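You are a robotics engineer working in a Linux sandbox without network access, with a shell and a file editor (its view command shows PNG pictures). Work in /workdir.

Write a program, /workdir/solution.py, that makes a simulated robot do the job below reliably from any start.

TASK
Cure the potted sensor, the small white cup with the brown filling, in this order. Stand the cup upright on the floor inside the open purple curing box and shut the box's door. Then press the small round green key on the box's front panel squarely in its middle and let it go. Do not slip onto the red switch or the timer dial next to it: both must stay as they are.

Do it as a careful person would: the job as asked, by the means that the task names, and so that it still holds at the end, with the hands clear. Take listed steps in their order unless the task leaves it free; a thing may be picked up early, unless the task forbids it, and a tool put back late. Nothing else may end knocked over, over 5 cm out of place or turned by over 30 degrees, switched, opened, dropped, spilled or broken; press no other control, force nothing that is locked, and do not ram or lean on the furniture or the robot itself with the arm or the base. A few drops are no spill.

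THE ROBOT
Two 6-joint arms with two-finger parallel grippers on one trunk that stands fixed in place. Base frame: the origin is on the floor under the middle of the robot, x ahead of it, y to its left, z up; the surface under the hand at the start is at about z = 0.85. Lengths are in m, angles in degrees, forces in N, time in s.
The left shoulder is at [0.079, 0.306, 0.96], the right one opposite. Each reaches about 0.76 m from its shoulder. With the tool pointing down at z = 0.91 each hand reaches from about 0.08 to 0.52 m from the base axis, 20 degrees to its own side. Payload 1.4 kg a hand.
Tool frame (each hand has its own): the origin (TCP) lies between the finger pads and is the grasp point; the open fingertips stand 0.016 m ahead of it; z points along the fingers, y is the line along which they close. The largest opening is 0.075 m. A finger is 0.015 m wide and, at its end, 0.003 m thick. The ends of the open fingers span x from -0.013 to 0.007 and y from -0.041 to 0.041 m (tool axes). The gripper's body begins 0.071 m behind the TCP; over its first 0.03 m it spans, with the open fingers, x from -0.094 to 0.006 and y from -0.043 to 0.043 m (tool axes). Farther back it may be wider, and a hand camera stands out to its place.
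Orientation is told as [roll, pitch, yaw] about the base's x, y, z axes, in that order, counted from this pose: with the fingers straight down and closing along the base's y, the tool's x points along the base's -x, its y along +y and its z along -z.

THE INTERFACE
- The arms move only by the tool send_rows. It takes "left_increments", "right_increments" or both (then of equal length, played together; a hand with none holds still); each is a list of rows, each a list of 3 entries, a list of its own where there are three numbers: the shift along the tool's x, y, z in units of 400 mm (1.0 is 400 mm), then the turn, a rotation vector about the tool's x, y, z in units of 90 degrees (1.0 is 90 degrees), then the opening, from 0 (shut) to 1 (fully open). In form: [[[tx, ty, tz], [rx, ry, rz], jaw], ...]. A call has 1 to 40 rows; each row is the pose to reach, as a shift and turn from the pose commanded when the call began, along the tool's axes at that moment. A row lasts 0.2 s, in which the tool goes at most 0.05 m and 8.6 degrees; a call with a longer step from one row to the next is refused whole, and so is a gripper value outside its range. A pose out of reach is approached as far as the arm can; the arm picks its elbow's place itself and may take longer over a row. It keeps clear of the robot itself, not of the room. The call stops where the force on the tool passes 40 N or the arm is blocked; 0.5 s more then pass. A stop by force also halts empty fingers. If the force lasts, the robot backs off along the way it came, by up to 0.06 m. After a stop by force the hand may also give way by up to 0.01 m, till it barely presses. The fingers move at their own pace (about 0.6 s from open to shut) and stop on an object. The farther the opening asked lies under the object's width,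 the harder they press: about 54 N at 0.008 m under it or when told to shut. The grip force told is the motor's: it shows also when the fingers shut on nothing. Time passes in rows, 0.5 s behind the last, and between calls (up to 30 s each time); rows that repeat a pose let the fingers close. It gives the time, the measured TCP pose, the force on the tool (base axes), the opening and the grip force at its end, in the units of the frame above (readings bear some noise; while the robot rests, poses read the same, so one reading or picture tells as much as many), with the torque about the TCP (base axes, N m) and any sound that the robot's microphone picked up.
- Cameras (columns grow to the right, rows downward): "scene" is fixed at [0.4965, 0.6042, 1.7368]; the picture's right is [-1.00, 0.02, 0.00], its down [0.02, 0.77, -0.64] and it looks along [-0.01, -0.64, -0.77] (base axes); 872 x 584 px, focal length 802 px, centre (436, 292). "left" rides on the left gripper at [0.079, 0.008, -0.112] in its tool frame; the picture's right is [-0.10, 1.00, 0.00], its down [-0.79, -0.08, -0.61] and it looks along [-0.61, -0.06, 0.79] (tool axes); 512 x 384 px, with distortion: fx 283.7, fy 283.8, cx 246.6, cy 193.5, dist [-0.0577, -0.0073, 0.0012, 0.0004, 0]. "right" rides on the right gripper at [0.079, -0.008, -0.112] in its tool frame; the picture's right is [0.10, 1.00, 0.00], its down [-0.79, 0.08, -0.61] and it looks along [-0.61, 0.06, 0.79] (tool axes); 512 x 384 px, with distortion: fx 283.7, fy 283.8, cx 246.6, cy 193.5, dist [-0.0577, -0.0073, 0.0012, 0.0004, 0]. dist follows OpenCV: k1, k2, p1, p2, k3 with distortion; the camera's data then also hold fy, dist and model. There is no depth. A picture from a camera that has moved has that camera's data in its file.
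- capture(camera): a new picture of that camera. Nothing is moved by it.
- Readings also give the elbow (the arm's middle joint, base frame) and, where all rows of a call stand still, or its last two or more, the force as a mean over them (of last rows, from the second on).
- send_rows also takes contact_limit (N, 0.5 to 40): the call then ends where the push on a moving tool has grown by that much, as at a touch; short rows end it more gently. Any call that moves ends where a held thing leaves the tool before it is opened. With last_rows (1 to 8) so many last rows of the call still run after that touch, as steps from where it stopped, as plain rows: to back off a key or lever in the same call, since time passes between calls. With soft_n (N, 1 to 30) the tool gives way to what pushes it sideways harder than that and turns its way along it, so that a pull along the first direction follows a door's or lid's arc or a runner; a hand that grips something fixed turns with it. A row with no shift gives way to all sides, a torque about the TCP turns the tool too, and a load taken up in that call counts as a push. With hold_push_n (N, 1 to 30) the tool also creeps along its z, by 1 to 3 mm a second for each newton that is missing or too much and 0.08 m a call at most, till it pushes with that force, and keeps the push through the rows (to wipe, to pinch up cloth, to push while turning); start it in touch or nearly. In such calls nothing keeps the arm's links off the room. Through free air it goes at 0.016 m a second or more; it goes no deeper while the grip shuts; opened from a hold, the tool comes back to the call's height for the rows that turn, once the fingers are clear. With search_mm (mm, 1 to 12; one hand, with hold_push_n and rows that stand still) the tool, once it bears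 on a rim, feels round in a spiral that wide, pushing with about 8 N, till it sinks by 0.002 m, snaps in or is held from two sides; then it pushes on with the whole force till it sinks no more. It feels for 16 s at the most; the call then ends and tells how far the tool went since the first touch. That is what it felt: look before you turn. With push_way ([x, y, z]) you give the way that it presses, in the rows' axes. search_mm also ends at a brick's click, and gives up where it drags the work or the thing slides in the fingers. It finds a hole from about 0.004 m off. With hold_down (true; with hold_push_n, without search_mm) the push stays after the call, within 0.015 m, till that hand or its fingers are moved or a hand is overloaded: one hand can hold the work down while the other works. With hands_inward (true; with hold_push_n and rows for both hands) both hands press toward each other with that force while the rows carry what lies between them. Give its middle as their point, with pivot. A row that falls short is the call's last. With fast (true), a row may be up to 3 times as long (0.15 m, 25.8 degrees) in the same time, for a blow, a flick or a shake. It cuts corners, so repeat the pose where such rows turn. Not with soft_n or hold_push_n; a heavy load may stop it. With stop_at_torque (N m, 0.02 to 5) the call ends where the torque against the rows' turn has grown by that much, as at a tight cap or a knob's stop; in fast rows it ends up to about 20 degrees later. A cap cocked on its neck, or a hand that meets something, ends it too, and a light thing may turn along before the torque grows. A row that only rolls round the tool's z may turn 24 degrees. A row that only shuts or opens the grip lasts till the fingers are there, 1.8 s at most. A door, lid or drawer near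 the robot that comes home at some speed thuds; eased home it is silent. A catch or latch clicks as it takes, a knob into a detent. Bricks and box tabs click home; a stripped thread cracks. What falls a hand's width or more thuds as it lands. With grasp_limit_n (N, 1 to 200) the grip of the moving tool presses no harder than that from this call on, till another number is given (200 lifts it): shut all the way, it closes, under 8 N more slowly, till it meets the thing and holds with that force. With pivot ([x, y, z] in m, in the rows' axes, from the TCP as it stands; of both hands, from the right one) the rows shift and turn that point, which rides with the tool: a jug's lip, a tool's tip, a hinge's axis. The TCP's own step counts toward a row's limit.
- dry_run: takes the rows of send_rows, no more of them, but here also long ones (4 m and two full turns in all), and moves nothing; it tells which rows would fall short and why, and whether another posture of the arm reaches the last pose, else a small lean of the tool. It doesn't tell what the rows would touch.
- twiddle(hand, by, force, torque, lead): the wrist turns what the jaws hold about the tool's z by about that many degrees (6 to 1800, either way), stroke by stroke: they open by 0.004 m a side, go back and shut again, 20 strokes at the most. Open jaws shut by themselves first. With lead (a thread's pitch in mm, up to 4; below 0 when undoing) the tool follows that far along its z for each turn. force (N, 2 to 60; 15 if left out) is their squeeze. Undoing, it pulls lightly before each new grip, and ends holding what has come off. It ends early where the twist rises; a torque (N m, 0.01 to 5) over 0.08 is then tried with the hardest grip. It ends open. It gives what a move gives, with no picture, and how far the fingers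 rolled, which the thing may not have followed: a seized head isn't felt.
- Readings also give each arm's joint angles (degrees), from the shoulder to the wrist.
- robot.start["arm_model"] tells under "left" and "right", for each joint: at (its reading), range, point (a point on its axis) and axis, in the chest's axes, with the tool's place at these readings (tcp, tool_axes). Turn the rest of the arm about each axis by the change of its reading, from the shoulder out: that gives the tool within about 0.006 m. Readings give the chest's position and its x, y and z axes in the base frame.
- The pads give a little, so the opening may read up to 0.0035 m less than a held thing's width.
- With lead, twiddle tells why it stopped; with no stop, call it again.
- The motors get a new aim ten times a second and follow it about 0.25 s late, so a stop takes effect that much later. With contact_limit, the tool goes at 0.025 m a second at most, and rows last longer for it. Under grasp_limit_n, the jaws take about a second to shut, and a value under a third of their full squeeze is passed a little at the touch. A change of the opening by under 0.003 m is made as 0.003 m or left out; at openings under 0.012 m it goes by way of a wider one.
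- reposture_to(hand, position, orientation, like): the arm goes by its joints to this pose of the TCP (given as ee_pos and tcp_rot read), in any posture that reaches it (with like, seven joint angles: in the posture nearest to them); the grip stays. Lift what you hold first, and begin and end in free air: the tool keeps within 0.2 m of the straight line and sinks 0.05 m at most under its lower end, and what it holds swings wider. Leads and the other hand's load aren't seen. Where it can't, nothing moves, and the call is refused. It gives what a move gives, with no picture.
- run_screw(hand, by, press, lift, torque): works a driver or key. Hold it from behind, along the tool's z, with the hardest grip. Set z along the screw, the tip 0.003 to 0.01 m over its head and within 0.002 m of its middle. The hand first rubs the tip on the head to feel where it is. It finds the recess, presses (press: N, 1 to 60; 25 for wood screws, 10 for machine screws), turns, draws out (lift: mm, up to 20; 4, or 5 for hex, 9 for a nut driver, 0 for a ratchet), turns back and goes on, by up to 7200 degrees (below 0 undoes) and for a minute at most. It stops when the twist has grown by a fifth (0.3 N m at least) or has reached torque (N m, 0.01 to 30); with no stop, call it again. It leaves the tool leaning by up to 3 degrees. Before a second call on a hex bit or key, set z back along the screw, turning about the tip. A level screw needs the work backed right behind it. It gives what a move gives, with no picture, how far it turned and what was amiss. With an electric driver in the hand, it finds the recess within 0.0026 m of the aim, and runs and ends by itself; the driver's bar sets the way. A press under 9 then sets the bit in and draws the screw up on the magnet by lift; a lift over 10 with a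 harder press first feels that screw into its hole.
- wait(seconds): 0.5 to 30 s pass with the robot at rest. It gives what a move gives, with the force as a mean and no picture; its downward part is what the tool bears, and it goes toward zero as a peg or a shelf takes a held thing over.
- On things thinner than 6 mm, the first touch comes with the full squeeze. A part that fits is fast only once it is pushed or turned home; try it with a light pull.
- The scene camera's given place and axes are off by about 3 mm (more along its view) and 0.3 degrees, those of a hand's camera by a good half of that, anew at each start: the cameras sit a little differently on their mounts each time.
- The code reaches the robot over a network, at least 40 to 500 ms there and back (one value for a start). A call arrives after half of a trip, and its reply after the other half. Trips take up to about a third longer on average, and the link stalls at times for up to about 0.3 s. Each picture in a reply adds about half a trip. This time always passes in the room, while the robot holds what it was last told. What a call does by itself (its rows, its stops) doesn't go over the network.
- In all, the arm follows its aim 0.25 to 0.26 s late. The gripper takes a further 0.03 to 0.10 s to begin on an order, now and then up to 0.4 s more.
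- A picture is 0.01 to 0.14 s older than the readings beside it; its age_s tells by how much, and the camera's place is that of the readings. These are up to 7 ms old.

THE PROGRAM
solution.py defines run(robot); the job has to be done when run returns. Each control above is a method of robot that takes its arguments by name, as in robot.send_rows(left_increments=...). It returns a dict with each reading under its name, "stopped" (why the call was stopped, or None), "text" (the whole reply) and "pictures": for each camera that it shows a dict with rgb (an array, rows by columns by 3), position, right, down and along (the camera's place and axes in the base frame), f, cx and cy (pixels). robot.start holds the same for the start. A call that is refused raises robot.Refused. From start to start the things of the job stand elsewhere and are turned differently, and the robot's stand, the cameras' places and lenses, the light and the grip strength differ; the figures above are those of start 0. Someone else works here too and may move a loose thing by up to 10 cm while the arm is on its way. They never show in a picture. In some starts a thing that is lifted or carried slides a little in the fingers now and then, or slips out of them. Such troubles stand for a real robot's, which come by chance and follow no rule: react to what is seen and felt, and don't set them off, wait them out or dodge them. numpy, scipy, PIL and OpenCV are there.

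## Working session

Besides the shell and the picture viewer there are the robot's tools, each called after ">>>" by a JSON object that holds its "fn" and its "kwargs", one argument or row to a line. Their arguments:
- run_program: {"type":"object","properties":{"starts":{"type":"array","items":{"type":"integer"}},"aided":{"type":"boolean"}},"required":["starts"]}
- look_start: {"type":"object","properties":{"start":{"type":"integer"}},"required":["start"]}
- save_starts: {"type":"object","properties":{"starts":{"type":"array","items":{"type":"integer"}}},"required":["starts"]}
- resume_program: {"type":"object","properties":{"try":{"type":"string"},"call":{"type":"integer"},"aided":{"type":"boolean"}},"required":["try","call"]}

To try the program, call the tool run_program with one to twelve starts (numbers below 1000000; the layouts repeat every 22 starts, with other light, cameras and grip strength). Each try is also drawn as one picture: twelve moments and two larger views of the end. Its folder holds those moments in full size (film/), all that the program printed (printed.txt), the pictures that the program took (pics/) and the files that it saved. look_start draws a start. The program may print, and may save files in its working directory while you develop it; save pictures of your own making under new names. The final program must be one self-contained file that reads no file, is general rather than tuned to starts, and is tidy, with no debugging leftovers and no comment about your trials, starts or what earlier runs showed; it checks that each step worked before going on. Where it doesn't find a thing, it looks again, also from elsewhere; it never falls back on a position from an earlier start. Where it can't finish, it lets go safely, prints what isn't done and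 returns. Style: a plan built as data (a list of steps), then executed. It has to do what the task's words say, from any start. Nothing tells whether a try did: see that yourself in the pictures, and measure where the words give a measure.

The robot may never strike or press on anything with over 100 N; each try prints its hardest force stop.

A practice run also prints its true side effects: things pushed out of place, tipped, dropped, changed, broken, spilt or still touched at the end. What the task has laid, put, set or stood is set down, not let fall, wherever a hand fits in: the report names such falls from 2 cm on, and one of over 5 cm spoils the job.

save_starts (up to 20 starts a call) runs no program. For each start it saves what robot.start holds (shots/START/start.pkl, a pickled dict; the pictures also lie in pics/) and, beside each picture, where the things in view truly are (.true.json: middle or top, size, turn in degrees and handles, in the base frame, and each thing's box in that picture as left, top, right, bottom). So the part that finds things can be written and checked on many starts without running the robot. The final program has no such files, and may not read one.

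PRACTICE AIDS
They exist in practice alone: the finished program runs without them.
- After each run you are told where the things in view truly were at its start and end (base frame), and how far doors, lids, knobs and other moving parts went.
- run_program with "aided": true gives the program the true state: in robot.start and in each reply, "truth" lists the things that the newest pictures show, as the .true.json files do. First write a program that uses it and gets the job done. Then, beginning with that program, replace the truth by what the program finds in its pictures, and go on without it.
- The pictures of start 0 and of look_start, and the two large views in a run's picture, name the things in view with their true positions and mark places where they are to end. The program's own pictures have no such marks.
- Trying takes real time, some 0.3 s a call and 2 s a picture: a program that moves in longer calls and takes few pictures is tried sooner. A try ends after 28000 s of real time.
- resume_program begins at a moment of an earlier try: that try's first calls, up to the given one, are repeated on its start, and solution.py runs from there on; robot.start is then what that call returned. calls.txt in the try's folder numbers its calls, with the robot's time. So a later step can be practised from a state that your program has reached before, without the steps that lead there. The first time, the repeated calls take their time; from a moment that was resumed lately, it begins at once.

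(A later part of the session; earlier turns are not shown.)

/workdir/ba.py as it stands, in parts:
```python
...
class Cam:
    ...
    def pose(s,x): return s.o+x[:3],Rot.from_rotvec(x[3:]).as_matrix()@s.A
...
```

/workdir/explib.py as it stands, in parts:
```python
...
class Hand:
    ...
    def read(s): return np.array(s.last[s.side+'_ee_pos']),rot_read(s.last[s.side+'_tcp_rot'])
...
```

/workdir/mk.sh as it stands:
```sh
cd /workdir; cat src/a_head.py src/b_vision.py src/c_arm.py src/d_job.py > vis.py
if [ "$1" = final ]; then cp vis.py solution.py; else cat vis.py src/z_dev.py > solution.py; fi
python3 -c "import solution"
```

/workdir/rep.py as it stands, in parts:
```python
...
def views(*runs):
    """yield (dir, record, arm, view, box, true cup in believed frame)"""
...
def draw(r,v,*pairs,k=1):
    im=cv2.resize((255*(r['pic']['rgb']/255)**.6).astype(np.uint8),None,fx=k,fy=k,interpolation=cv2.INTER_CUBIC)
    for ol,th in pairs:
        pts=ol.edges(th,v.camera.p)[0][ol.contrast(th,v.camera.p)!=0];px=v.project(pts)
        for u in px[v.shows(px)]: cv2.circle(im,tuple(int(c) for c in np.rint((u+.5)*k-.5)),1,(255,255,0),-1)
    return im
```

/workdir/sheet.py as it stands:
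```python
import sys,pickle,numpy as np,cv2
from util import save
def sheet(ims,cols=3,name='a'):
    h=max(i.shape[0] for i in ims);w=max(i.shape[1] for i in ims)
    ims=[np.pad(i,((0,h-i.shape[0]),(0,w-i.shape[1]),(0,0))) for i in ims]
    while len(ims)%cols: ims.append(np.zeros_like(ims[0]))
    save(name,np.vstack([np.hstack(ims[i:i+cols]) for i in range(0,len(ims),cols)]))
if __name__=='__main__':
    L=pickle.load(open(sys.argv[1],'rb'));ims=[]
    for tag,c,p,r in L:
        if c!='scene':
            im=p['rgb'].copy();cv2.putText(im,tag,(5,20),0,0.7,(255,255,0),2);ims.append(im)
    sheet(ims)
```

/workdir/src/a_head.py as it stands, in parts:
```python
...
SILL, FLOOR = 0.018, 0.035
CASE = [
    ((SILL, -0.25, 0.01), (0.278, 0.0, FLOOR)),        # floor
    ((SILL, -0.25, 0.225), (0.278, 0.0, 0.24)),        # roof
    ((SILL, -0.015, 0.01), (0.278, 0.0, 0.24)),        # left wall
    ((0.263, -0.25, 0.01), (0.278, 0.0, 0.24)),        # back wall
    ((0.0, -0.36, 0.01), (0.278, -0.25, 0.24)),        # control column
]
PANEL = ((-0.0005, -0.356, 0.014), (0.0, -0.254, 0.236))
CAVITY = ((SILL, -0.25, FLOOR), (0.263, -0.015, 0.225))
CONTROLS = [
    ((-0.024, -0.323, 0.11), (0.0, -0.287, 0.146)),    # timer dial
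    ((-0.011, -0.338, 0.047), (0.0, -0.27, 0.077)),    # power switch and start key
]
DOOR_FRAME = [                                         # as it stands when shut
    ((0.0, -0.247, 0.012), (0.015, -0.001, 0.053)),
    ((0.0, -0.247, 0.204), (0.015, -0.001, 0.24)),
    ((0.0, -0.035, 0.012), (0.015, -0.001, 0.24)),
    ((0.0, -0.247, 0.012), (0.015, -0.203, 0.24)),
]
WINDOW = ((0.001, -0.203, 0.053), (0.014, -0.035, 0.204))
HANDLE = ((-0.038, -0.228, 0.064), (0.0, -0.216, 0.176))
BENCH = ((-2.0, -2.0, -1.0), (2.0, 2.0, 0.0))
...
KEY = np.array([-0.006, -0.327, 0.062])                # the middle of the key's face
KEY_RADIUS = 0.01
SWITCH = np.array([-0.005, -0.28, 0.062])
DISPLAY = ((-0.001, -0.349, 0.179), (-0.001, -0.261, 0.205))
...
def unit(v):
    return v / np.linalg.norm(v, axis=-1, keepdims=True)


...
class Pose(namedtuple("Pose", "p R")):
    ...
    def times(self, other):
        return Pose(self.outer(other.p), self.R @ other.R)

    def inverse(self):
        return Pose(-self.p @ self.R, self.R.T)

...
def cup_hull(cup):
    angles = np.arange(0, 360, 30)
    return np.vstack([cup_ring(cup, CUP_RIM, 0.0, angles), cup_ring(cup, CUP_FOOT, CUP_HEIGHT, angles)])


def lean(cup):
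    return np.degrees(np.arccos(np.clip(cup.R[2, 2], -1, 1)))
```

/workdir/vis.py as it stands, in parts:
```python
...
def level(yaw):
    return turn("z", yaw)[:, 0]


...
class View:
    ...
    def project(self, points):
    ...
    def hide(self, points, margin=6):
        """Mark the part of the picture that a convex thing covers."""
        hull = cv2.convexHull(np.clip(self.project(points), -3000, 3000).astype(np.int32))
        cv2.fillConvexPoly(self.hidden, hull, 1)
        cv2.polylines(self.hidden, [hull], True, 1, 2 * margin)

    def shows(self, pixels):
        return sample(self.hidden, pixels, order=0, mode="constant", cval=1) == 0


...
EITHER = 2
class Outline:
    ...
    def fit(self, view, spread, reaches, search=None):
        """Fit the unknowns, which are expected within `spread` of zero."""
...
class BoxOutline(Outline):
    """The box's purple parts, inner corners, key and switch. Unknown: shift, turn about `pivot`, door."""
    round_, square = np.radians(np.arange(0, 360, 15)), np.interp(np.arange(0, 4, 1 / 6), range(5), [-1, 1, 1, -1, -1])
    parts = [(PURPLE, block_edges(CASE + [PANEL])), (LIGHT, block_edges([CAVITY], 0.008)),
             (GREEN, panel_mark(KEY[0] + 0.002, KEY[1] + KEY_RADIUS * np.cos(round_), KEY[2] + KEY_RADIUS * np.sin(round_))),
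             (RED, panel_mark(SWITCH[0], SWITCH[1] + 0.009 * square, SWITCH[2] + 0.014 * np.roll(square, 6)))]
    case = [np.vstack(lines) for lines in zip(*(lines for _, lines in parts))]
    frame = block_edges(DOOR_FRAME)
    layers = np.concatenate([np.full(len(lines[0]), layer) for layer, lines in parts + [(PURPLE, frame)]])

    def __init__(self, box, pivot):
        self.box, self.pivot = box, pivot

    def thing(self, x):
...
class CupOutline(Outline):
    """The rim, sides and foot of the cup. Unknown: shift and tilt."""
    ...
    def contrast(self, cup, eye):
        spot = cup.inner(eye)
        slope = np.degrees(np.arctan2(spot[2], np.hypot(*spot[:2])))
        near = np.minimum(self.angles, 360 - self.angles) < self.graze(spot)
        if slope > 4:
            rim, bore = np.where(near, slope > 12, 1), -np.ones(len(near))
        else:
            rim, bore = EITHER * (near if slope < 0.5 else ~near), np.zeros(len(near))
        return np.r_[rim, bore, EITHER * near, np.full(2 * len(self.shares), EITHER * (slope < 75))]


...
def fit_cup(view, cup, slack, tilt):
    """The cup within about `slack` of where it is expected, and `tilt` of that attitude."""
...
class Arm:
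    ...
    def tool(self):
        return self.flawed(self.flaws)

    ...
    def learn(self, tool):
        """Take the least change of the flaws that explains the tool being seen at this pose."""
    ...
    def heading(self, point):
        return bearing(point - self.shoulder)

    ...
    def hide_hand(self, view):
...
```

```bash
cd /workdir && python3 - <<'E'
s=open('src/a_head.py').read()
a=s.index('CASE = [');b=s.index('HANDLE = ')
s=s[:a]+'''CASE = [
    ((SILL, -0.25, 0.009), (0.28, -0.001, FLOOR)),     # floor
    ((SILL, -0.25, 0.225), (0.28, -0.001, 0.239)),     # roof
    ((SILL, -0.015, 0.009), (0.28, -0.001, 0.239)),    # left wall
    ((0.238, -0.25, 0.009), (0.28, -0.001, 0.239)),    # back wall
    ((0.0, -0.359, 0.009), (0.28, -0.25, 0.239)),      # control column
]
CAVITY = ((SILL, -0.25, FLOOR), (0.238, -0.015, 0.225))
PANEL = ((-0.0002, -0.3543, 0.0142), (0.0, -0.2556, 0.234))
CONTROLS = [
    ((-0.024, -0.323, 0.11), (0.0, -0.287, 0.146)),    # timer dial
    ((-0.011, -0.338, 0.047), (0.0, -0.27, 0.077)),    # power switch and start key
]
DOOR_FRAME = [                                         # as it stands when shut
    ((0.0, -0.247, 0.0115), (0.0135, 0.001, 0.0485)),
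    ((0.0, -0.247, 0.2025), (0.0135, 0.001, 0.2395)),
    ((0.0, -0.038, 0.0115), (0.0135, 0.001, 0.2395)),
    ((0.0, -0.247, 0.0115), (0.0135, -0.2025, 0.2395)),
]
WINDOW = ((0.001, -0.2025, 0.0485), (0.0125, -0.038, 0.2025))
'''+s[b:]
s=s.replace("KEY_RADIUS = 0.01\nSWITCH = np.array([-0.005, -0.28, 0.062])","KEY_RADIUS = 0.0092\nSWITCH = np.array([-0.005, -0.28, 0.0626])")
open('src/a_head.py','w').write(s)
s=open('src/b_vision.py').read()
s=s.replace("0.009 * square, SWITCH[2] + 0.014 *","0.0085 * square, SWITCH[2] + 0.0132 *")
open('src/b_vision.py','w').write(s)
E
sh mk.sh; python3 ba2.py 7 8 | sed 's/np.float64//; s/np.int64//' | awk '{printf "%s | ", $0} NR%3==0{print ""}'
cat > t5.py <<'E'
from rep import *
import vis,sys
rows=[]
for d,r,a,v,box,cup in views(*map(int,sys.argv[1:])):
    if cup is None or box.door<80: continue
    h=v.hidden.copy();v.hide(cup_hull(Pose(cup,np.eye(3))),8)
    ol=BoxOutline(box,a.tool.p);f=ol.fit(v,[.008]*3+[2]*3+[1],(8,5,3,2,2),(35,[-3,0,3],[1]))
    C=box.pose.times(f.found.pose.inverse());v.camera=C.times(v.camera);v.hidden[:]=0;held=a.held;a.held=None
    a.learn(C.times(a.tool));a.hide_hand(v)
    if not v.shows(v.project(cup[None]))[0] or np.linalg.norm(cup-v.camera.p)>.35 or np.linalg.norm(cup-a.tool.p)>.16 or r['n']<6: continue
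    c=fit_cup(v,Pose(cup,np.eye(3)),.01,3);s=cup-v.camera.p;e=c.found.p-cup
    print(d[9:],r['n'],'box',f.count,'%.2f'%f.share,'cup',c.count,'%.2f'%c.share,'slope %.0f range %.0f'%(-np.degrees(np.arcsin(unit(s)[2])),np.linalg.norm(s)*1e3),'err',e@box.pose.R*1e3,'along %.1f%%'%(100*e@s/(s@s)),'lean %.0f'%lean(c.found),r['tilt'],'held' if held else '')
E
python3 t5.py 7 8 | sort -k10 -n
```

```text
105 | 30640 | 31273 | 
31547 | 31520 | ('case', 'x', (-0.0002)) +1.7 +-0.4 n=4983 | 
('case', 'x', (0.0)) +1.5 +-0.3 n=6986 | ('case', 'x', (0.018)) +0.3 +-0.4 n=2957 | ('case', 'x', (0.28)) +5.2 +-1.0 n=1664 | 
('case', 'y', (-0.001)) -1.8 +-0.4 n=1548 | ('case', 'y', (-0.25)) -0.8 +-0.3 n=150 | ('case', 'y', (-0.2556)) -0.1 +-0.1 n=3858 | 
('case', 'y', (-0.3543)) +0.2 +-0.1 n=3003 | ('case', 'y', (-0.359)) +0.3 +-0.1 n=5157 | ('case', 'z', (0.009)) -0.1 +-0.1 n=5547 | 
('case', 'z', (0.0142)) +0.0 +-0.1 n=2502 | ('case', 'z', (0.234)) -0.2 +-0.3 n=602 | ('case', 'z', (0.239)) -0.5 +-0.3 n=2247 | 
('cav', 'x', (0.238)) +2.5 +-1.2 n=2054 | ('cav', 'y', (-0.015)) +0.7 +-0.6 n=2035 | ('cav', 'y', (-0.25)) -0.3 +-0.3 n=690 | 
('cav', 'z', (0.035)) -0.2 +-0.2 n=2112 | ('cav', 'z', (0.225)) +0.5 +-0.4 n=739 | ('door', 'x', (0.0)) +1.7 +-0.5 n=1723 | 
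('door', 'x', (0.0135)) -1.0 +-0.5 n=4674 | ('door', 'y', (-0.038)) +1.4 +-0.5 n=600 | ('door', 'y', (-0.2025)) +1.4 +-0.3 n=475 | 
('door', 'y', (-0.247)) +0.9 +-0.3 n=330 | ('door', 'y', (0.001)) +2.1 +-0.5 n=1000 | ('door', 'z', (0.0115)) -0.1 +-0.2 n=1581 | 
('door', 'z', (0.0485)) -0.6 +-0.2 n=725 | ('door', 'z', (0.2025)) -0.1 +-0.3 n=498 | ('door', 'z', (0.2395)) -0.0 +-0.3 n=1188 | 
('mark', (2), 'size') +0.0 +-0.0 n=1505 | ('mark', (2), 'x') +1.1 +-0.4 n=1505 | ('mark', (2), 'y') +0.0 +-0.0 n=1505 | 
('mark', (2), 'z') +0.0 +-0.0 n=1505 | ('mark', (3), 'sizey') +0.0 +-0.1 n=715 | ('mark', (3), 'sizez') -0.0 +-0.1 n=726 | 
('mark', (3), 'x') +1.3 +-0.4 n=1441 | ('mark', (3), 'y') +0.2 +-0.1 n=1441 | ('mark', (3), 'z') -0.1 +-0.1 n=1441 | 
start9 14 box 62 1.00 cup 31 0.84 slope -11 range 145 err [ 3.   5.7 -4.7] along 2.7% lean 2 3 held
start21 15 box 241 0.91 cup 29 0.85 slope -9 range 141 err [-3.8  3.1  0.1] along -3.1% lean 2 3 held
start21 16 box 309 0.87 cup 29 0.85 slope -9 range 140 err [-1.8  1.1 -0.1] along -1.5% lean 1 4 held
start21 17 box 19 0.95 cup 32 0.94 slope -9 range 143 err [-4.4  5.   0.3] along -3.8% lean 1 3 held
start9 13 box 238 0.81 cup 31 0.86 slope -9 range 151 err [-2.2 -1.6 -1.1] along -1.8% lean 2 4 held
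start9 12 box 269 0.83 cup 31 0.84 slope -8 range 151 err [-2.8 -0.5 -0.3] along -1.9% lean 1 4 held
start13 13 box 275 0.91 cup 32 0.84 slope -6 range 145 err [-2.1 -0.6 -0.9] along -1.5% lean 1 4 held
start13 14 box 0 0.00 cup 34 0.89 slope -6 range 146 err [-3.3  1.4 -1.1] along -2.1% lean 2 4 held
start17 14 box 14 1.00 cup 32 0.82 slope -6 range 145 err [-0.   5.7 -3.9] along 0.7% lean 2 4 held
start8 12 box 245 0.86 cup 35 0.90 slope -6 range 154 err [-3.5  0.2 -0.8] along -2.2% lean 2 4 held
start8 13 box 303 0.95 cup 27 0.71 slope -6 range 153 err [-1.9 -0.4 -0.7] along -1.3% lean 2 4 held
start8 14 box 0 0.00 cup 32 0.84 slope -6 range 153 err [-1.5  2.4  0.7] along -0.6% lean 2 4 held
start13 12 box 317 0.89 cup 37 0.97 slope -5 range 146 err [-3.2  0.7 -0.8] along -2.1% lean 1 3 held
start17 12 box 275 0.82 cup 31 0.79 slope -4 range 149 err [-2.4  0.5 -0.9] along -1.4% lean 1 3 held
start17 13 box 290 0.95 cup 27 0.68 slope -4 range 148 err [-1.6 -1.  -0.1] along -1.2% lean 1 3 held
start13 15 box 354 0.91 cup 50 1.00 slope -2 range 269 err [6.7 3.9 0.3] along 2.7% lean 0 0 
start21 18 box 318 0.84 cup 41 0.82 slope -2 range 268 err [-9.6  1.8 -0.9] along -3.7% lean 1 0 
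start9 15 box 287 0.86 cup 37 0.80 slope -2 range 259 err [ 0.9 -1.1  0.5] along 0.3% lean 1 0 
start17 15 box 351 0.94 cup 46 0.92 slope -1 range 274 err [13.9  6.   0.5] along 5.4% lean 1 0 
start8 15 box 334 0.91 cup 48 0.96 slope -1 range 266 err [15.   4.7  0.6] along 5.8% lean 1 0 
start21 13 box 264 0.86 cup 63 0.70 slope 4 range 180 err [-5.5  4.3 -0.3] along -3.4% lean 0 0 
start21 14 box 289 0.86 cup 41 0.82 slope 5 range 196 err [-2.4  4.3  3.3] along -1.9% lean 1 0 
start13 11 box 303 0.84 cup 61 0.68 slope 6 range 197 err [-10.9  -0.8   6. ] along -5.8% lean 1 0 
start17 11 box 311 0.91 cup 59 0.66 slope 6 range 196 err [-11.7  -2.7   6.7] along -6.4% lean 2 0 
start8 11 box 427 0.92 cup 57 0.63 slope 6 range 195 err [-10.4  -0.9   6.5] along -5.6% lean 1 0 
start9 11 box 267 0.89 cup 44 0.81 slope 6 range 196 err [-8.3 -2.6  5.6] along -4.7% lean 2 0 
start17 8 box 106 1.00 cup 51 0.81 slope 7 range 139 err [-3.5  2.6 -1.8] along -2.8% lean 1 1 held
start13 8 box 227 0.98 cup 53 0.79 slope 9 range 140 err [-3.1  0.2  1. ] along -2.3% lean 1 1 held
start17 9 box 227 0.92 cup 52 0.85 slope 9 range 137 err [-2.7 -0.1  1.2] along -2.0% lean 1 1 held
start21 8 box 287 0.98 cup 50 0.77 slope 9 range 146 err [-4.4  1.   1.5] along -3.0% lean 1 1 held
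start21 9 box 196 0.96 cup 46 0.70 slope 9 range 144 err [-3.  -0.8  1.6] along -2.2% lean 1 1 held
start8 9 box 218 0.92 cup 51 0.78 slope 9 range 138 err [-2.9 -0.8  1.7] along -2.3% lean 0 1 held
start9 8 box 203 0.91 cup 55 0.85 slope 9 range 141 err [-3.8 -0.8  0.8] along -2.8% lean 1 1 held
start9 9 box 165 0.87 cup 51 0.78 slope 9 range 138 err [-1.2 -1.5  1.2] along -1.4% lean 1 1 held
start13 9 box 212 0.91 cup 45 0.68 slope 10 range 138 err [-2.9 -0.5  0.9] along -2.2% lean 1 1 held
start8 8 box 84 0.94 cup 45 0.71 slope 11 range 141 err [-7.9 -2.7  5.6] along -6.2% lean 1 1 held
start5 7 box 261 0.97 cup 93 0.95 slope 16 range 245 err [-4.4 -2.8  1.1] along -2.1% lean 0 0 
start0 7 box 230 0.97 cup 92 0.91 slope 17 range 218 err [-7.3 -3.2  2.3] along -3.8% lean 0 0 
start17 7 box 126 1.00 cup 97 0.92 slope 18 range 196 err [-6.7  3.  -0.9] along -3.4% lean 0 0 
start21 10 box 276 0.98 cup 95 0.90 slope 19 range 201 err [-6.3 -2.1  1.8] along -3.4% lean 2 0 
start21 7 box 396 0.98 cup 95 0.90 slope 19 range 195 err [-5.2 -2.4  2.3] along -3.1% lean 1 0 
start8 7 box 139 0.97 cup 99 0.93 slope 19 range 194 err [-4.4 -0.4  0.9] along -2.3% lean 1 0 
start9 7 box 278 0.97 cup 89 0.84 slope 19 range 198 err [-6.7 -2.2  1.9] along -3.7% lean 1 0 
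start13 7 box 295 0.97 cup 90 0.85 slope 20 range 197 err [-5.6 -0.9  1.5] along -3.0% lean 1 0 
start17 10 box 248 0.92 cup 101 0.95 slope 20 range 198 err [-6.9 -1.5  1.8] along -3.6% lean 1 0 
start13 10 box 266 0.93 cup 96 0.91 slope 21 range 198 err [-7.4 -1.5  2.3] along -3.9% lean 2 0 
start9 10 box 271 0.85 cup 99 0.93 slope 21 range 195 err [-5.  -2.2  1.9] along -3.0% lean 1 0 
start8 10 box 294 0.98 cup 95 0.90 slope 22 range 198 err [-4.2 -0.7  1.8] along -2.3% lean 0 0 
start21 11 box 298 0.89 cup 89 1.00 slope 30 range 200 err [-5.2  6.1  3.3] along -4.0% lean 1 0 
start21 12 box 281 0.88 cup 89 1.00 slope 30 range 200 err [-5.8  6.2  3.6] along -4.3% lean 1 0 
start0 6 box 258 0.96 cup 103 0.97 slope 37 range 254 err [-8.1 -2.1  4.1] along -3.6% lean 1 0 
start9 6 box 349 0.92 cup 105 0.99 slope 37 range 251 err [-7.  -3.7  4.1] along -3.5% lean 1 0 
start13 6 box 298 0.96 cup 100 0.94 slope 38 range 251 err [-6.6 -1.6  3.5] along -3.0% lean 1 0 
start17 6 box 218 0.99 cup 102 0.96 slope 38 range 246 err [-3.8  0.7  1.7] along -1.6% lean 1 0 
start21 6 box 394 1.00 cup 106 1.00 slope 38 range 244 err [-5.6 -2.4  3.5] along -2.8% lean 1 0 
start5 6 box 296 0.98 cup 103 0.97 slope 38 range 251 err [-7. -2.  4.] along -3.2% lean 1 0 
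start8 6 box 219 0.94 cup 102 0.96 slope 39 range 249 err [-4.2 -0.9  3.5] along -2.2% lean 0 0 
```

```bash
cd /workdir && sed -i 's/^CUP_HEIGHT, CUP_RIM, CUP_BORE, CUP_FOOT, CUP_FILLING = .*/CUP_HEIGHT, CUP_RIM, CUP_BORE, CUP_FOOT, CUP_FILLING = 0.045, 0.03, 0.0274, 0.0255, 0.024/' src/a_head.py && sh mk.sh && cat > t6.py <<'E'
from rep import *
import vis,sys
ims=[]
want=[('t8',11),('17',11),('21',13),('t8',15),('17',15),('21',18),('t8',13),('t8',9),('17',10),('13',6),('t8',8),('21',17)]
for d,r,a,v,box,cup in views(7,8):
    if (d[-2:],r['n']) not in want: continue
    v.hide(cup_hull(Pose(cup,np.eye(3))),8)
    ol=BoxOutline(box,a.tool.p);f=ol.fit(v,[.008]*3+[2]*3+[1],(8,5,3,2,2),(35,[-3,0,3],[1]))
    C=box.pose.times(f.found.pose.inverse());v.camera=C.times(v.camera);v.hidden[:]=0;held=a.held;a.held=None
    a.learn(C.times(a.tool));a.hide_hand(v)
    c=fit_cup(v,Pose(cup,np.eye(3)),.01,3);print(d[-2:],r['n'],c.share,(c.found.p-cup)*1e3)
    u=v.project(cup-[0,0,.022]);w=int(284*.045/np.linalg.norm(cup-v.camera.p));k=190/w
    im=draw(r,v,(CupOutline(c.found),c.found),k=k);x,y=(u*k).astype(int);im=np.pad(im,((200,200),(200,200),(0,0)))
    ims.append(im[y+30:y+370,x+10:x+390])
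sheet(ims,4)
E
python3 t6.py
```

```text
13 6 0.9811320754716981 [-0.6 -0.6 -0.8]
17 10 0.9622641509433962 [-1.4  0.6 -0.2]
17 11 0.6444444444444445 [-6.7 -0.7  5.6]
17 15 0.9 [-7.1 -1.3 -0.8]
21 13 0.6666666666666666 [-0.3  3.5 -0.7]
21 17 0.9411764705882353 [-3.5  4.6  0.5]
21 18 0.9 [20.5 -6.   1.5]
t8 8 0.796875 [-2.8 -3.1  3.5]
t8 9 0.7580645161290323 [-1.3 -0.2  1.4]
t8 11 0.6444444444444445 [-7.  -0.3  5.8]
t8 13 1.0 [-1.5 -0.3 -0.3]
t8 15 1.0 [18.4 -0.3  1. ]
```

View /workdir/v/a.png

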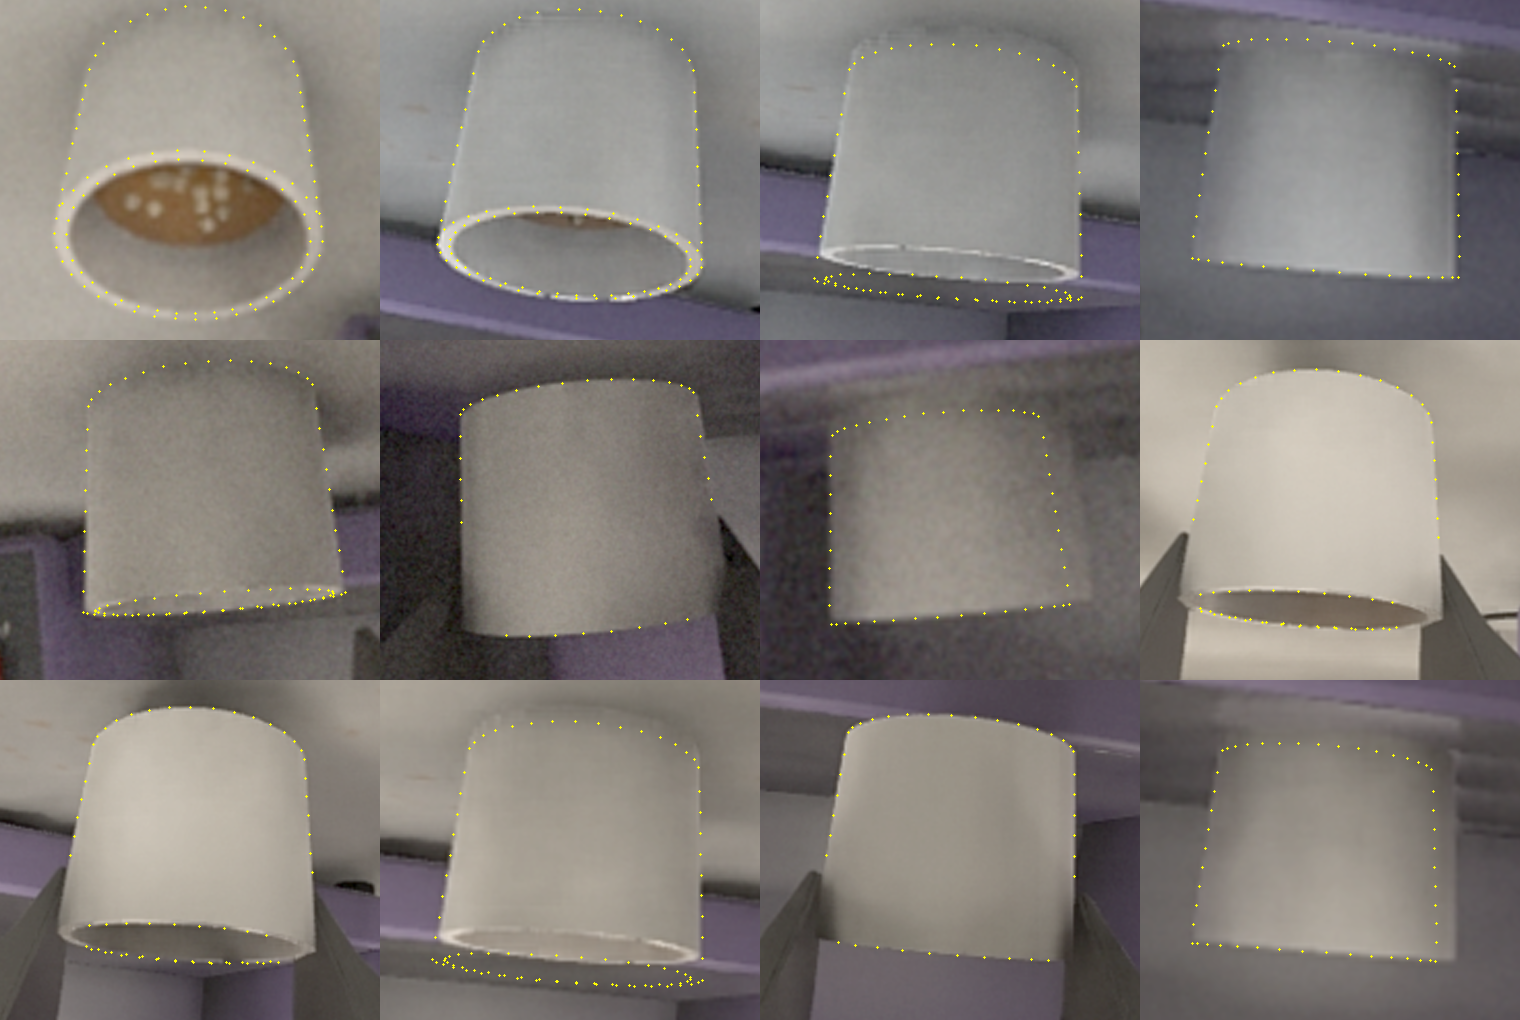

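```bash
cd /workdir && python3 - <<'E'
s=open('src/b_vision.py').read()
a=s.index('        if slope > 4:');b=s.index('        return np.r_[rim, bore, EITHER * near')
s=s[:a]+'''        rim = np.where(near, slope > 13 or slope < 0, slope >= 0)
        bore = np.full(len(near), -1 * (slope > 8))
'''+s[b:]
open('src/b_vision.py','w').write(s)
E
sh mk.sh; cat > t5.py <<'E'
from rep import *
import vis,sys
rng=np.random.default_rng(0);pos=[];neg=[]
for d,r,a,v,box,cup in views(*map(int,sys.argv[1:])):
    if cup is None or box.door<80: continue
    v.hide(cup_hull(Pose(cup,np.eye(3))),8)
    ol=BoxOutline(box,a.tool.p);f=ol.fit(v,[.008]*3+[2]*3+[1],(8,5,3,2,2),(35,[-3,0,3],[1]))
    C=box.pose.times(f.found.pose.inverse());v.camera=C.times(v.camera);v.hidden[:]=0;held=a.held;a.held=None
    a.learn(C.times(a.tool));a.hide_hand(v)
    if not v.shows(v.project(cup[None]))[0] or np.linalg.norm(cup-v.camera.p)>.35 or np.linalg.norm(cup-a.tool.p)>.16 or r['n']<6: continue
    s=cup-v.camera.p;slope=-np.degrees(np.arcsin(unit(s)[2]))
    for k in range(3):
        c=fit_cup(v,Pose(cup+rng.normal(size=3)*([.003]*3 if held else [.008,.008,.003]),np.eye(3)),*((.008,5) if held else (.018,2)));e=c.found.p-cup
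        pos.append((slope,bool(held),c.share,c.count,*(e@box.pose.R*1e3),lean(c.found)-r['tilt']))
    for k in range(3):
        c=fit_cup(v,Pose(cup+level(a.heading(cup)+rng.choice([-90,90])+rng.normal()*30)*.07,np.eye(3)),.018,2)
        if np.linalg.norm(c.found.p-cup)>.02: neg.append((slope,c.share,c.count))
pos=np.array(pos);neg=np.array(neg);np.set_printoptions(precision=2)
for name,m in (('held low',(pos[:,1]==1)&(pos[:,0]<2)),('held steep',(pos[:,1]==1)&(pos[:,0]>2)),('in box',(pos[:,1]==0)&(pos[:,0]<2)),('graze',(pos[:,1]==0)&(pos[:,0]>2)&(pos[:,0]<10)),('mid',(pos[:,1]==0)&(pos[:,0]>10)&(pos[:,0]<25)),('high',pos[:,0]>25)):
    if m.any(): p=pos[m];print(name,len(p),'share',np.percentile(p[:,2],[0,10,50]),'n',p[:,3].min(),'mean',p[:,4:].mean(0),'sd',p[:,4:].std(0),'max',abs(p[:,4:]).max(0))
for lo,hi in((-20,8),(8,13),(13,90)):
    n=neg[(neg[:,0]>lo)&(neg[:,0]<=hi)&(neg[:,2]>20)];print('neg',lo,hi,len(n),np.percentile(n[:,1],[50,90,100]),n[:,2].max())
E
python3 t5.py 7 8
```

```text
held low 45 share [0.67 0.71 0.76] n 24.0 mean [-2.47  1.32 -0.57 -0.76] sd [1.99 2.31 1.9  0.75] max [5.98 5.77 5.69 2.89]
held steep 30 share [0.66 0.7  0.78] n 27.0 mean [-0.42 -0.26  0.19  0.99] sd [3.59 1.37 3.3  2.34] max [10.19  3.02 10.15  8.91]
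in box 15 share [0.56 0.57 0.61] n 30.0 mean [ 1.32  0.22 -9.26  0.23] sd [1.15 0.37 0.86 0.11] max [ 3.17  0.98 10.57  0.4 ]
graze 18 share [0.83 0.89 0.94] n 45.0 mean [-1.71  0.92  0.32  0.93] sd [4.29 1.81 1.56 0.42] max [8.13 3.82 6.17 1.62]
mid 36 share [0.82 0.87 0.93] n 87.0 mean [-0.96 -0.04 -0.21  0.64] sd [1.75 0.96 0.71 0.25] max [3.87 1.76 2.27 1.23]
high 27 share [0.95 0.97 0.98] n 89.0 mean [-1.07  0.08 -0.21  0.76] sd [1.37 2.33 1.04 0.3 ] max [3.22 4.45 2.45 1.08]
neg -20 8 52 [0.55 0.63 0.77] 39.0
neg 8 13 13 [0.51 0.59 0.69] 38.0
neg 13 90 44 [0.28 0.39 0.58] 51.0
```

```bash
cd /workdir; ls; wc -l src/*.py; cat mk.sh; cat src/a_head.py
```

```text
acc.py
ba.py
ba2.py
dims.pkl
e1.py
e2.py
e3.py
explib.py
hb.py
kin.py
mk.sh
o1.txt
o2.txt
ov.py
pics
rep.py
runs
sheet.py
shots
solution.py
src
start0
t1.py
t2.py
t3.py
t4.py
t5.py
t6.py
t_scene.py
tri.py
util.py
v
vis.py
  193 src/a_head.py
  356 src/b_vision.py
  187 src/c_arm.py
  424 src/d_job.py
   96 src/z_dev.py
 1256 total
cd /workdir; cat src/a_head.py src/b_vision.py src/c_arm.py src/d_job.py > vis.py
if [ "$1" = final ]; then cp vis.py solution.py; else cat vis.py src/z_dev.py > solution.py; fi
python3 -c "import solution"
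"""Cure the potted sensor: stand the cup in the curing box, shut the door, press the start key.

The scene camera finds the box and the cup. The hand cameras measure where a hand truly is against
the box, and where the cup and the key are against the hand. Lengths are in m, angles in degrees.
"""
from collections import namedtuple
from functools import lru_cache
from itertools import product

import cv2
import numpy as np
from scipy.ndimage import map_coordinates
from scipy.spatial.transform import Rotation

UP = np.array([0.0, 0.0, 1.0])
BENCH_HEIGHT = 0.85

# The curing box in its own frame: the origin lies on the bench under the door's hinge, x points
# into the box, y to the left and z up. A block is a pair of opposite corners.
SILL, FLOOR = 0.018, 0.035
CASE = [
    ((SILL, -0.25, 0.009), (0.28, -0.001, FLOOR)),     # floor
    ((SILL, -0.25, 0.225), (0.28, -0.001, 0.239)),     # roof
    ((SILL, -0.015, 0.009), (0.28, -0.001, 0.239)),    # left wall
    ((0.238, -0.25, 0.009), (0.28, -0.001, 0.239)),    # back wall
    ((0.0, -0.359, 0.009), (0.28, -0.25, 0.239)),      # control column
]
CAVITY = ((SILL, -0.25, FLOOR), (0.238, -0.015, 0.225))
PANEL = ((-0.0002, -0.3543, 0.0142), (0.0, -0.2556, 0.234))
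CONTROLS = [
    ((-0.024, -0.323, 0.11), (0.0, -0.287, 0.146)),    # timer dial
    ((-0.011, -0.338, 0.047), (0.0, -0.27, 0.077)),    # power switch and start key
]
DOOR_FRAME = [                                         # as it stands when shut
    ((0.0, -0.247, 0.0115), (0.0135, 0.001, 0.0485)),
    ((0.0, -0.247, 0.2025), (0.0135, 0.001, 0.2395)),
    ((0.0, -0.038, 0.0115), (0.0135, 0.001, 0.2395)),
    ((0.0, -0.247, 0.0115), (0.0135, -0.2025, 0.2395)),
]
WINDOW = ((0.001, -0.2025, 0.0485), (0.0125, -0.038, 0.2025))
HANDLE = ((-0.038, -0.228, 0.064), (0.0, -0.216, 0.176))
BENCH = ((-2.0, -2.0, -1.0), (2.0, 2.0, 0.0))
NEIGHBOURS = [                                         # the rest of the bench is taken to be in use
    ((-0.12, 0.22, 0.0), (0.5, 1.5, 0.26)),
    ((-0.05, -1.5, 0.0), (0.5, -0.62, 0.14)),
]
KEY = np.array([-0.006, -0.327, 0.062])                # the middle of the key's face
KEY_RADIUS = 0.0092
SWITCH = np.array([-0.005, -0.28, 0.0626])
DISPLAY = ((-0.001, -0.349, 0.179), (-0.001, -0.261, 0.205))

CUP_HEIGHT, CUP_RIM, CUP_BORE, CUP_FOOT, CUP_FILLING = 0.045, 0.03, 0.0274, 0.0255, 0.024

# The hand in the tool frame.
FINGERTIP = np.array([0.0025, 0.0, 0.016])
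FINGER_EDGE = np.array([(0.0026, 0.014), (0.004, 0.008), (0.0056, 0.0), (0.0074, -0.01),
                        (0.0105, -0.02), (0.0149, -0.03), (0.0227, -0.05), (0.0233, -0.06)])
FINGER_FACE = 0.007                                    # x of the face that the hand camera sees


class Trouble(Exception):
    """A step did not go as planned; it may be tried again."""


# ---------------------------------------------------------------------------------- geometry

def turn(axes, angles):
    return Rotation.from_euler(axes, angles, degrees=True).as_matrix()


def spin(vector):
    return Rotation.from_rotvec(vector, degrees=True).as_matrix()


def spin_of(matrix):
    return Rotation.from_matrix(matrix).as_rotvec(degrees=True)


def unit(v):
    return v / np.linalg.norm(v, axis=-1, keepdims=True)


def bearing(v):
    return np.degrees(np.arctan2(v[1], v[0]))


def level(yaw):
    return turn("z", yaw)[:, 0]


TOOL_DOWN = np.diag([-1.0, 1.0, -1.0])


def aim(yaw, dip, roll=0.0):
    """Tool axes for fingers that point toward `yaw` and `dip` below the horizontal."""
    return turn("ZY", [yaw, dip - 90]) @ TOOL_DOWN @ turn("z", roll)


class Pose(namedtuple("Pose", "p R")):
    def outer(self, points):
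        return np.asarray(points) @ self.R.T + self.p

    def inner(self, points):
        return (np.asarray(points) - self.p) @ self.R

    def shifted(self, shift):
        return Pose(self.p + shift, self.R)

    def times(self, other):
        return Pose(self.outer(other.p), self.R @ other.R)

    def inverse(self):
        return Pose(-self.p @ self.R, self.R.T)

    def towards(self, goal, step, swing):
        """Poses on the straight way to `goal`, at most `step` and `swing` apart."""
        shift, twist = goal.p - self.p, spin_of(self.R.T @ goal.R)
        count = int(max(np.linalg.norm(shift) / step, np.linalg.norm(twist) / swing)) + 1
        return [Pose(self.p + shift * t, self.R @ spin(twist * t))
                for t in np.arange(1, count + 1) / count]


def corners(block):
    return np.array(list(product(*zip(*block))))


def block_distance(points, blocks):
    """Signed distance from each point to the nearest block."""
    low, high = np.moveaxis(np.asarray(blocks), 1, 0)
    gap = np.maximum(low - points[..., None, :], points[..., None, :] - high)
    return (np.linalg.norm(np.maximum(gap, 0), axis=-1) + np.minimum(gap.max(-1), 0)).min(-1)


def block_hits(origin, rays, blocks):
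    """For each ray and block, the multiple of the ray at which it enters (inf for a miss)."""
    ends = (np.asarray(blocks)[None] - origin) / (rays[:, None, None, :] + 1e-12)
    enter, leave = ends.min(2).max(2), ends.max(2).min(2)
    return np.where((enter < leave) & (enter > 0), enter, np.inf)


def block_edges(blocks, spacing=0.006):
    """Points along the longer edges of blocks, and the edges' directions."""
    points, ways = [], []
    for (low, high), axis, side, end in product(np.asarray(blocks), range(3), (0, 1), (0, 1)):
        count = int((high - low)[axis] / spacing)
        if count >= 3:
            share = np.zeros((count, 3))
            share[:, axis] = (np.arange(count) + 0.5) / count
            share[:, (axis + 1) % 3], share[:, (axis + 2) % 3] = side, end
            points.append(low + share * (high - low))
            ways.append(np.tile(np.eye(3)[axis], (count, 1)))
    return np.vstack(points), np.vstack(ways)


class Box(namedtuple("Box", "pose door")):
    """The curing box: its frame and how far its door is open."""

    @property
    def yaw(self):
        return bearing(self.pose.R[:, 0])

    @property
    def door_pose(self):
        return Pose(self.pose.p, self.pose.R @ turn("z", -self.door))

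    def first_hit(self, origin, rays):
        """Where each ray meets the box, and whether it is purple there (0.5: partly)."""
        groups = ((self.pose, CASE + [PANEL]), (self.door_pose, DOOR_FRAME + [WINDOW]))
        hits = np.hstack([block_hits(pose.inner(origin), rays @ pose.R, blocks)
                          for pose, blocks in groups])
        depth = hits.min(1)
        purple = np.array([1.0] * len(CASE) + [0.0] + [1.0] * len(DOOR_FRAME) + [0.0])[hits.argmin(1)]
        spots = self.pose.inner(origin + np.minimum(depth, 99)[:, None] * rays)
        inside = (block_distance(spots, [CAVITY]) < 0.001) & (spots[:, 0] > 0.04)
        return depth, np.where(inside, 0.5, purple) * np.isfinite(depth)


def cup_ring(cup, radius, depth, angles):
    """Points round a cup, whose pose has its origin in the middle of the rim and z up its axis."""
    angles = np.radians(angles)
    return cup.outer(np.stack([radius * np.cos(angles), radius * np.sin(angles),
                               np.full(len(angles), -depth)], 1))


def cup_hull(cup):
    angles = np.arange(0, 360, 30)
    return np.vstack([cup_ring(cup, CUP_RIM, 0.0, angles), cup_ring(cup, CUP_FOOT, CUP_HEIGHT, angles)])


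def lean(cup):
    return np.degrees(np.arccos(np.clip(cup.R[2, 2], -1, 1)))
```

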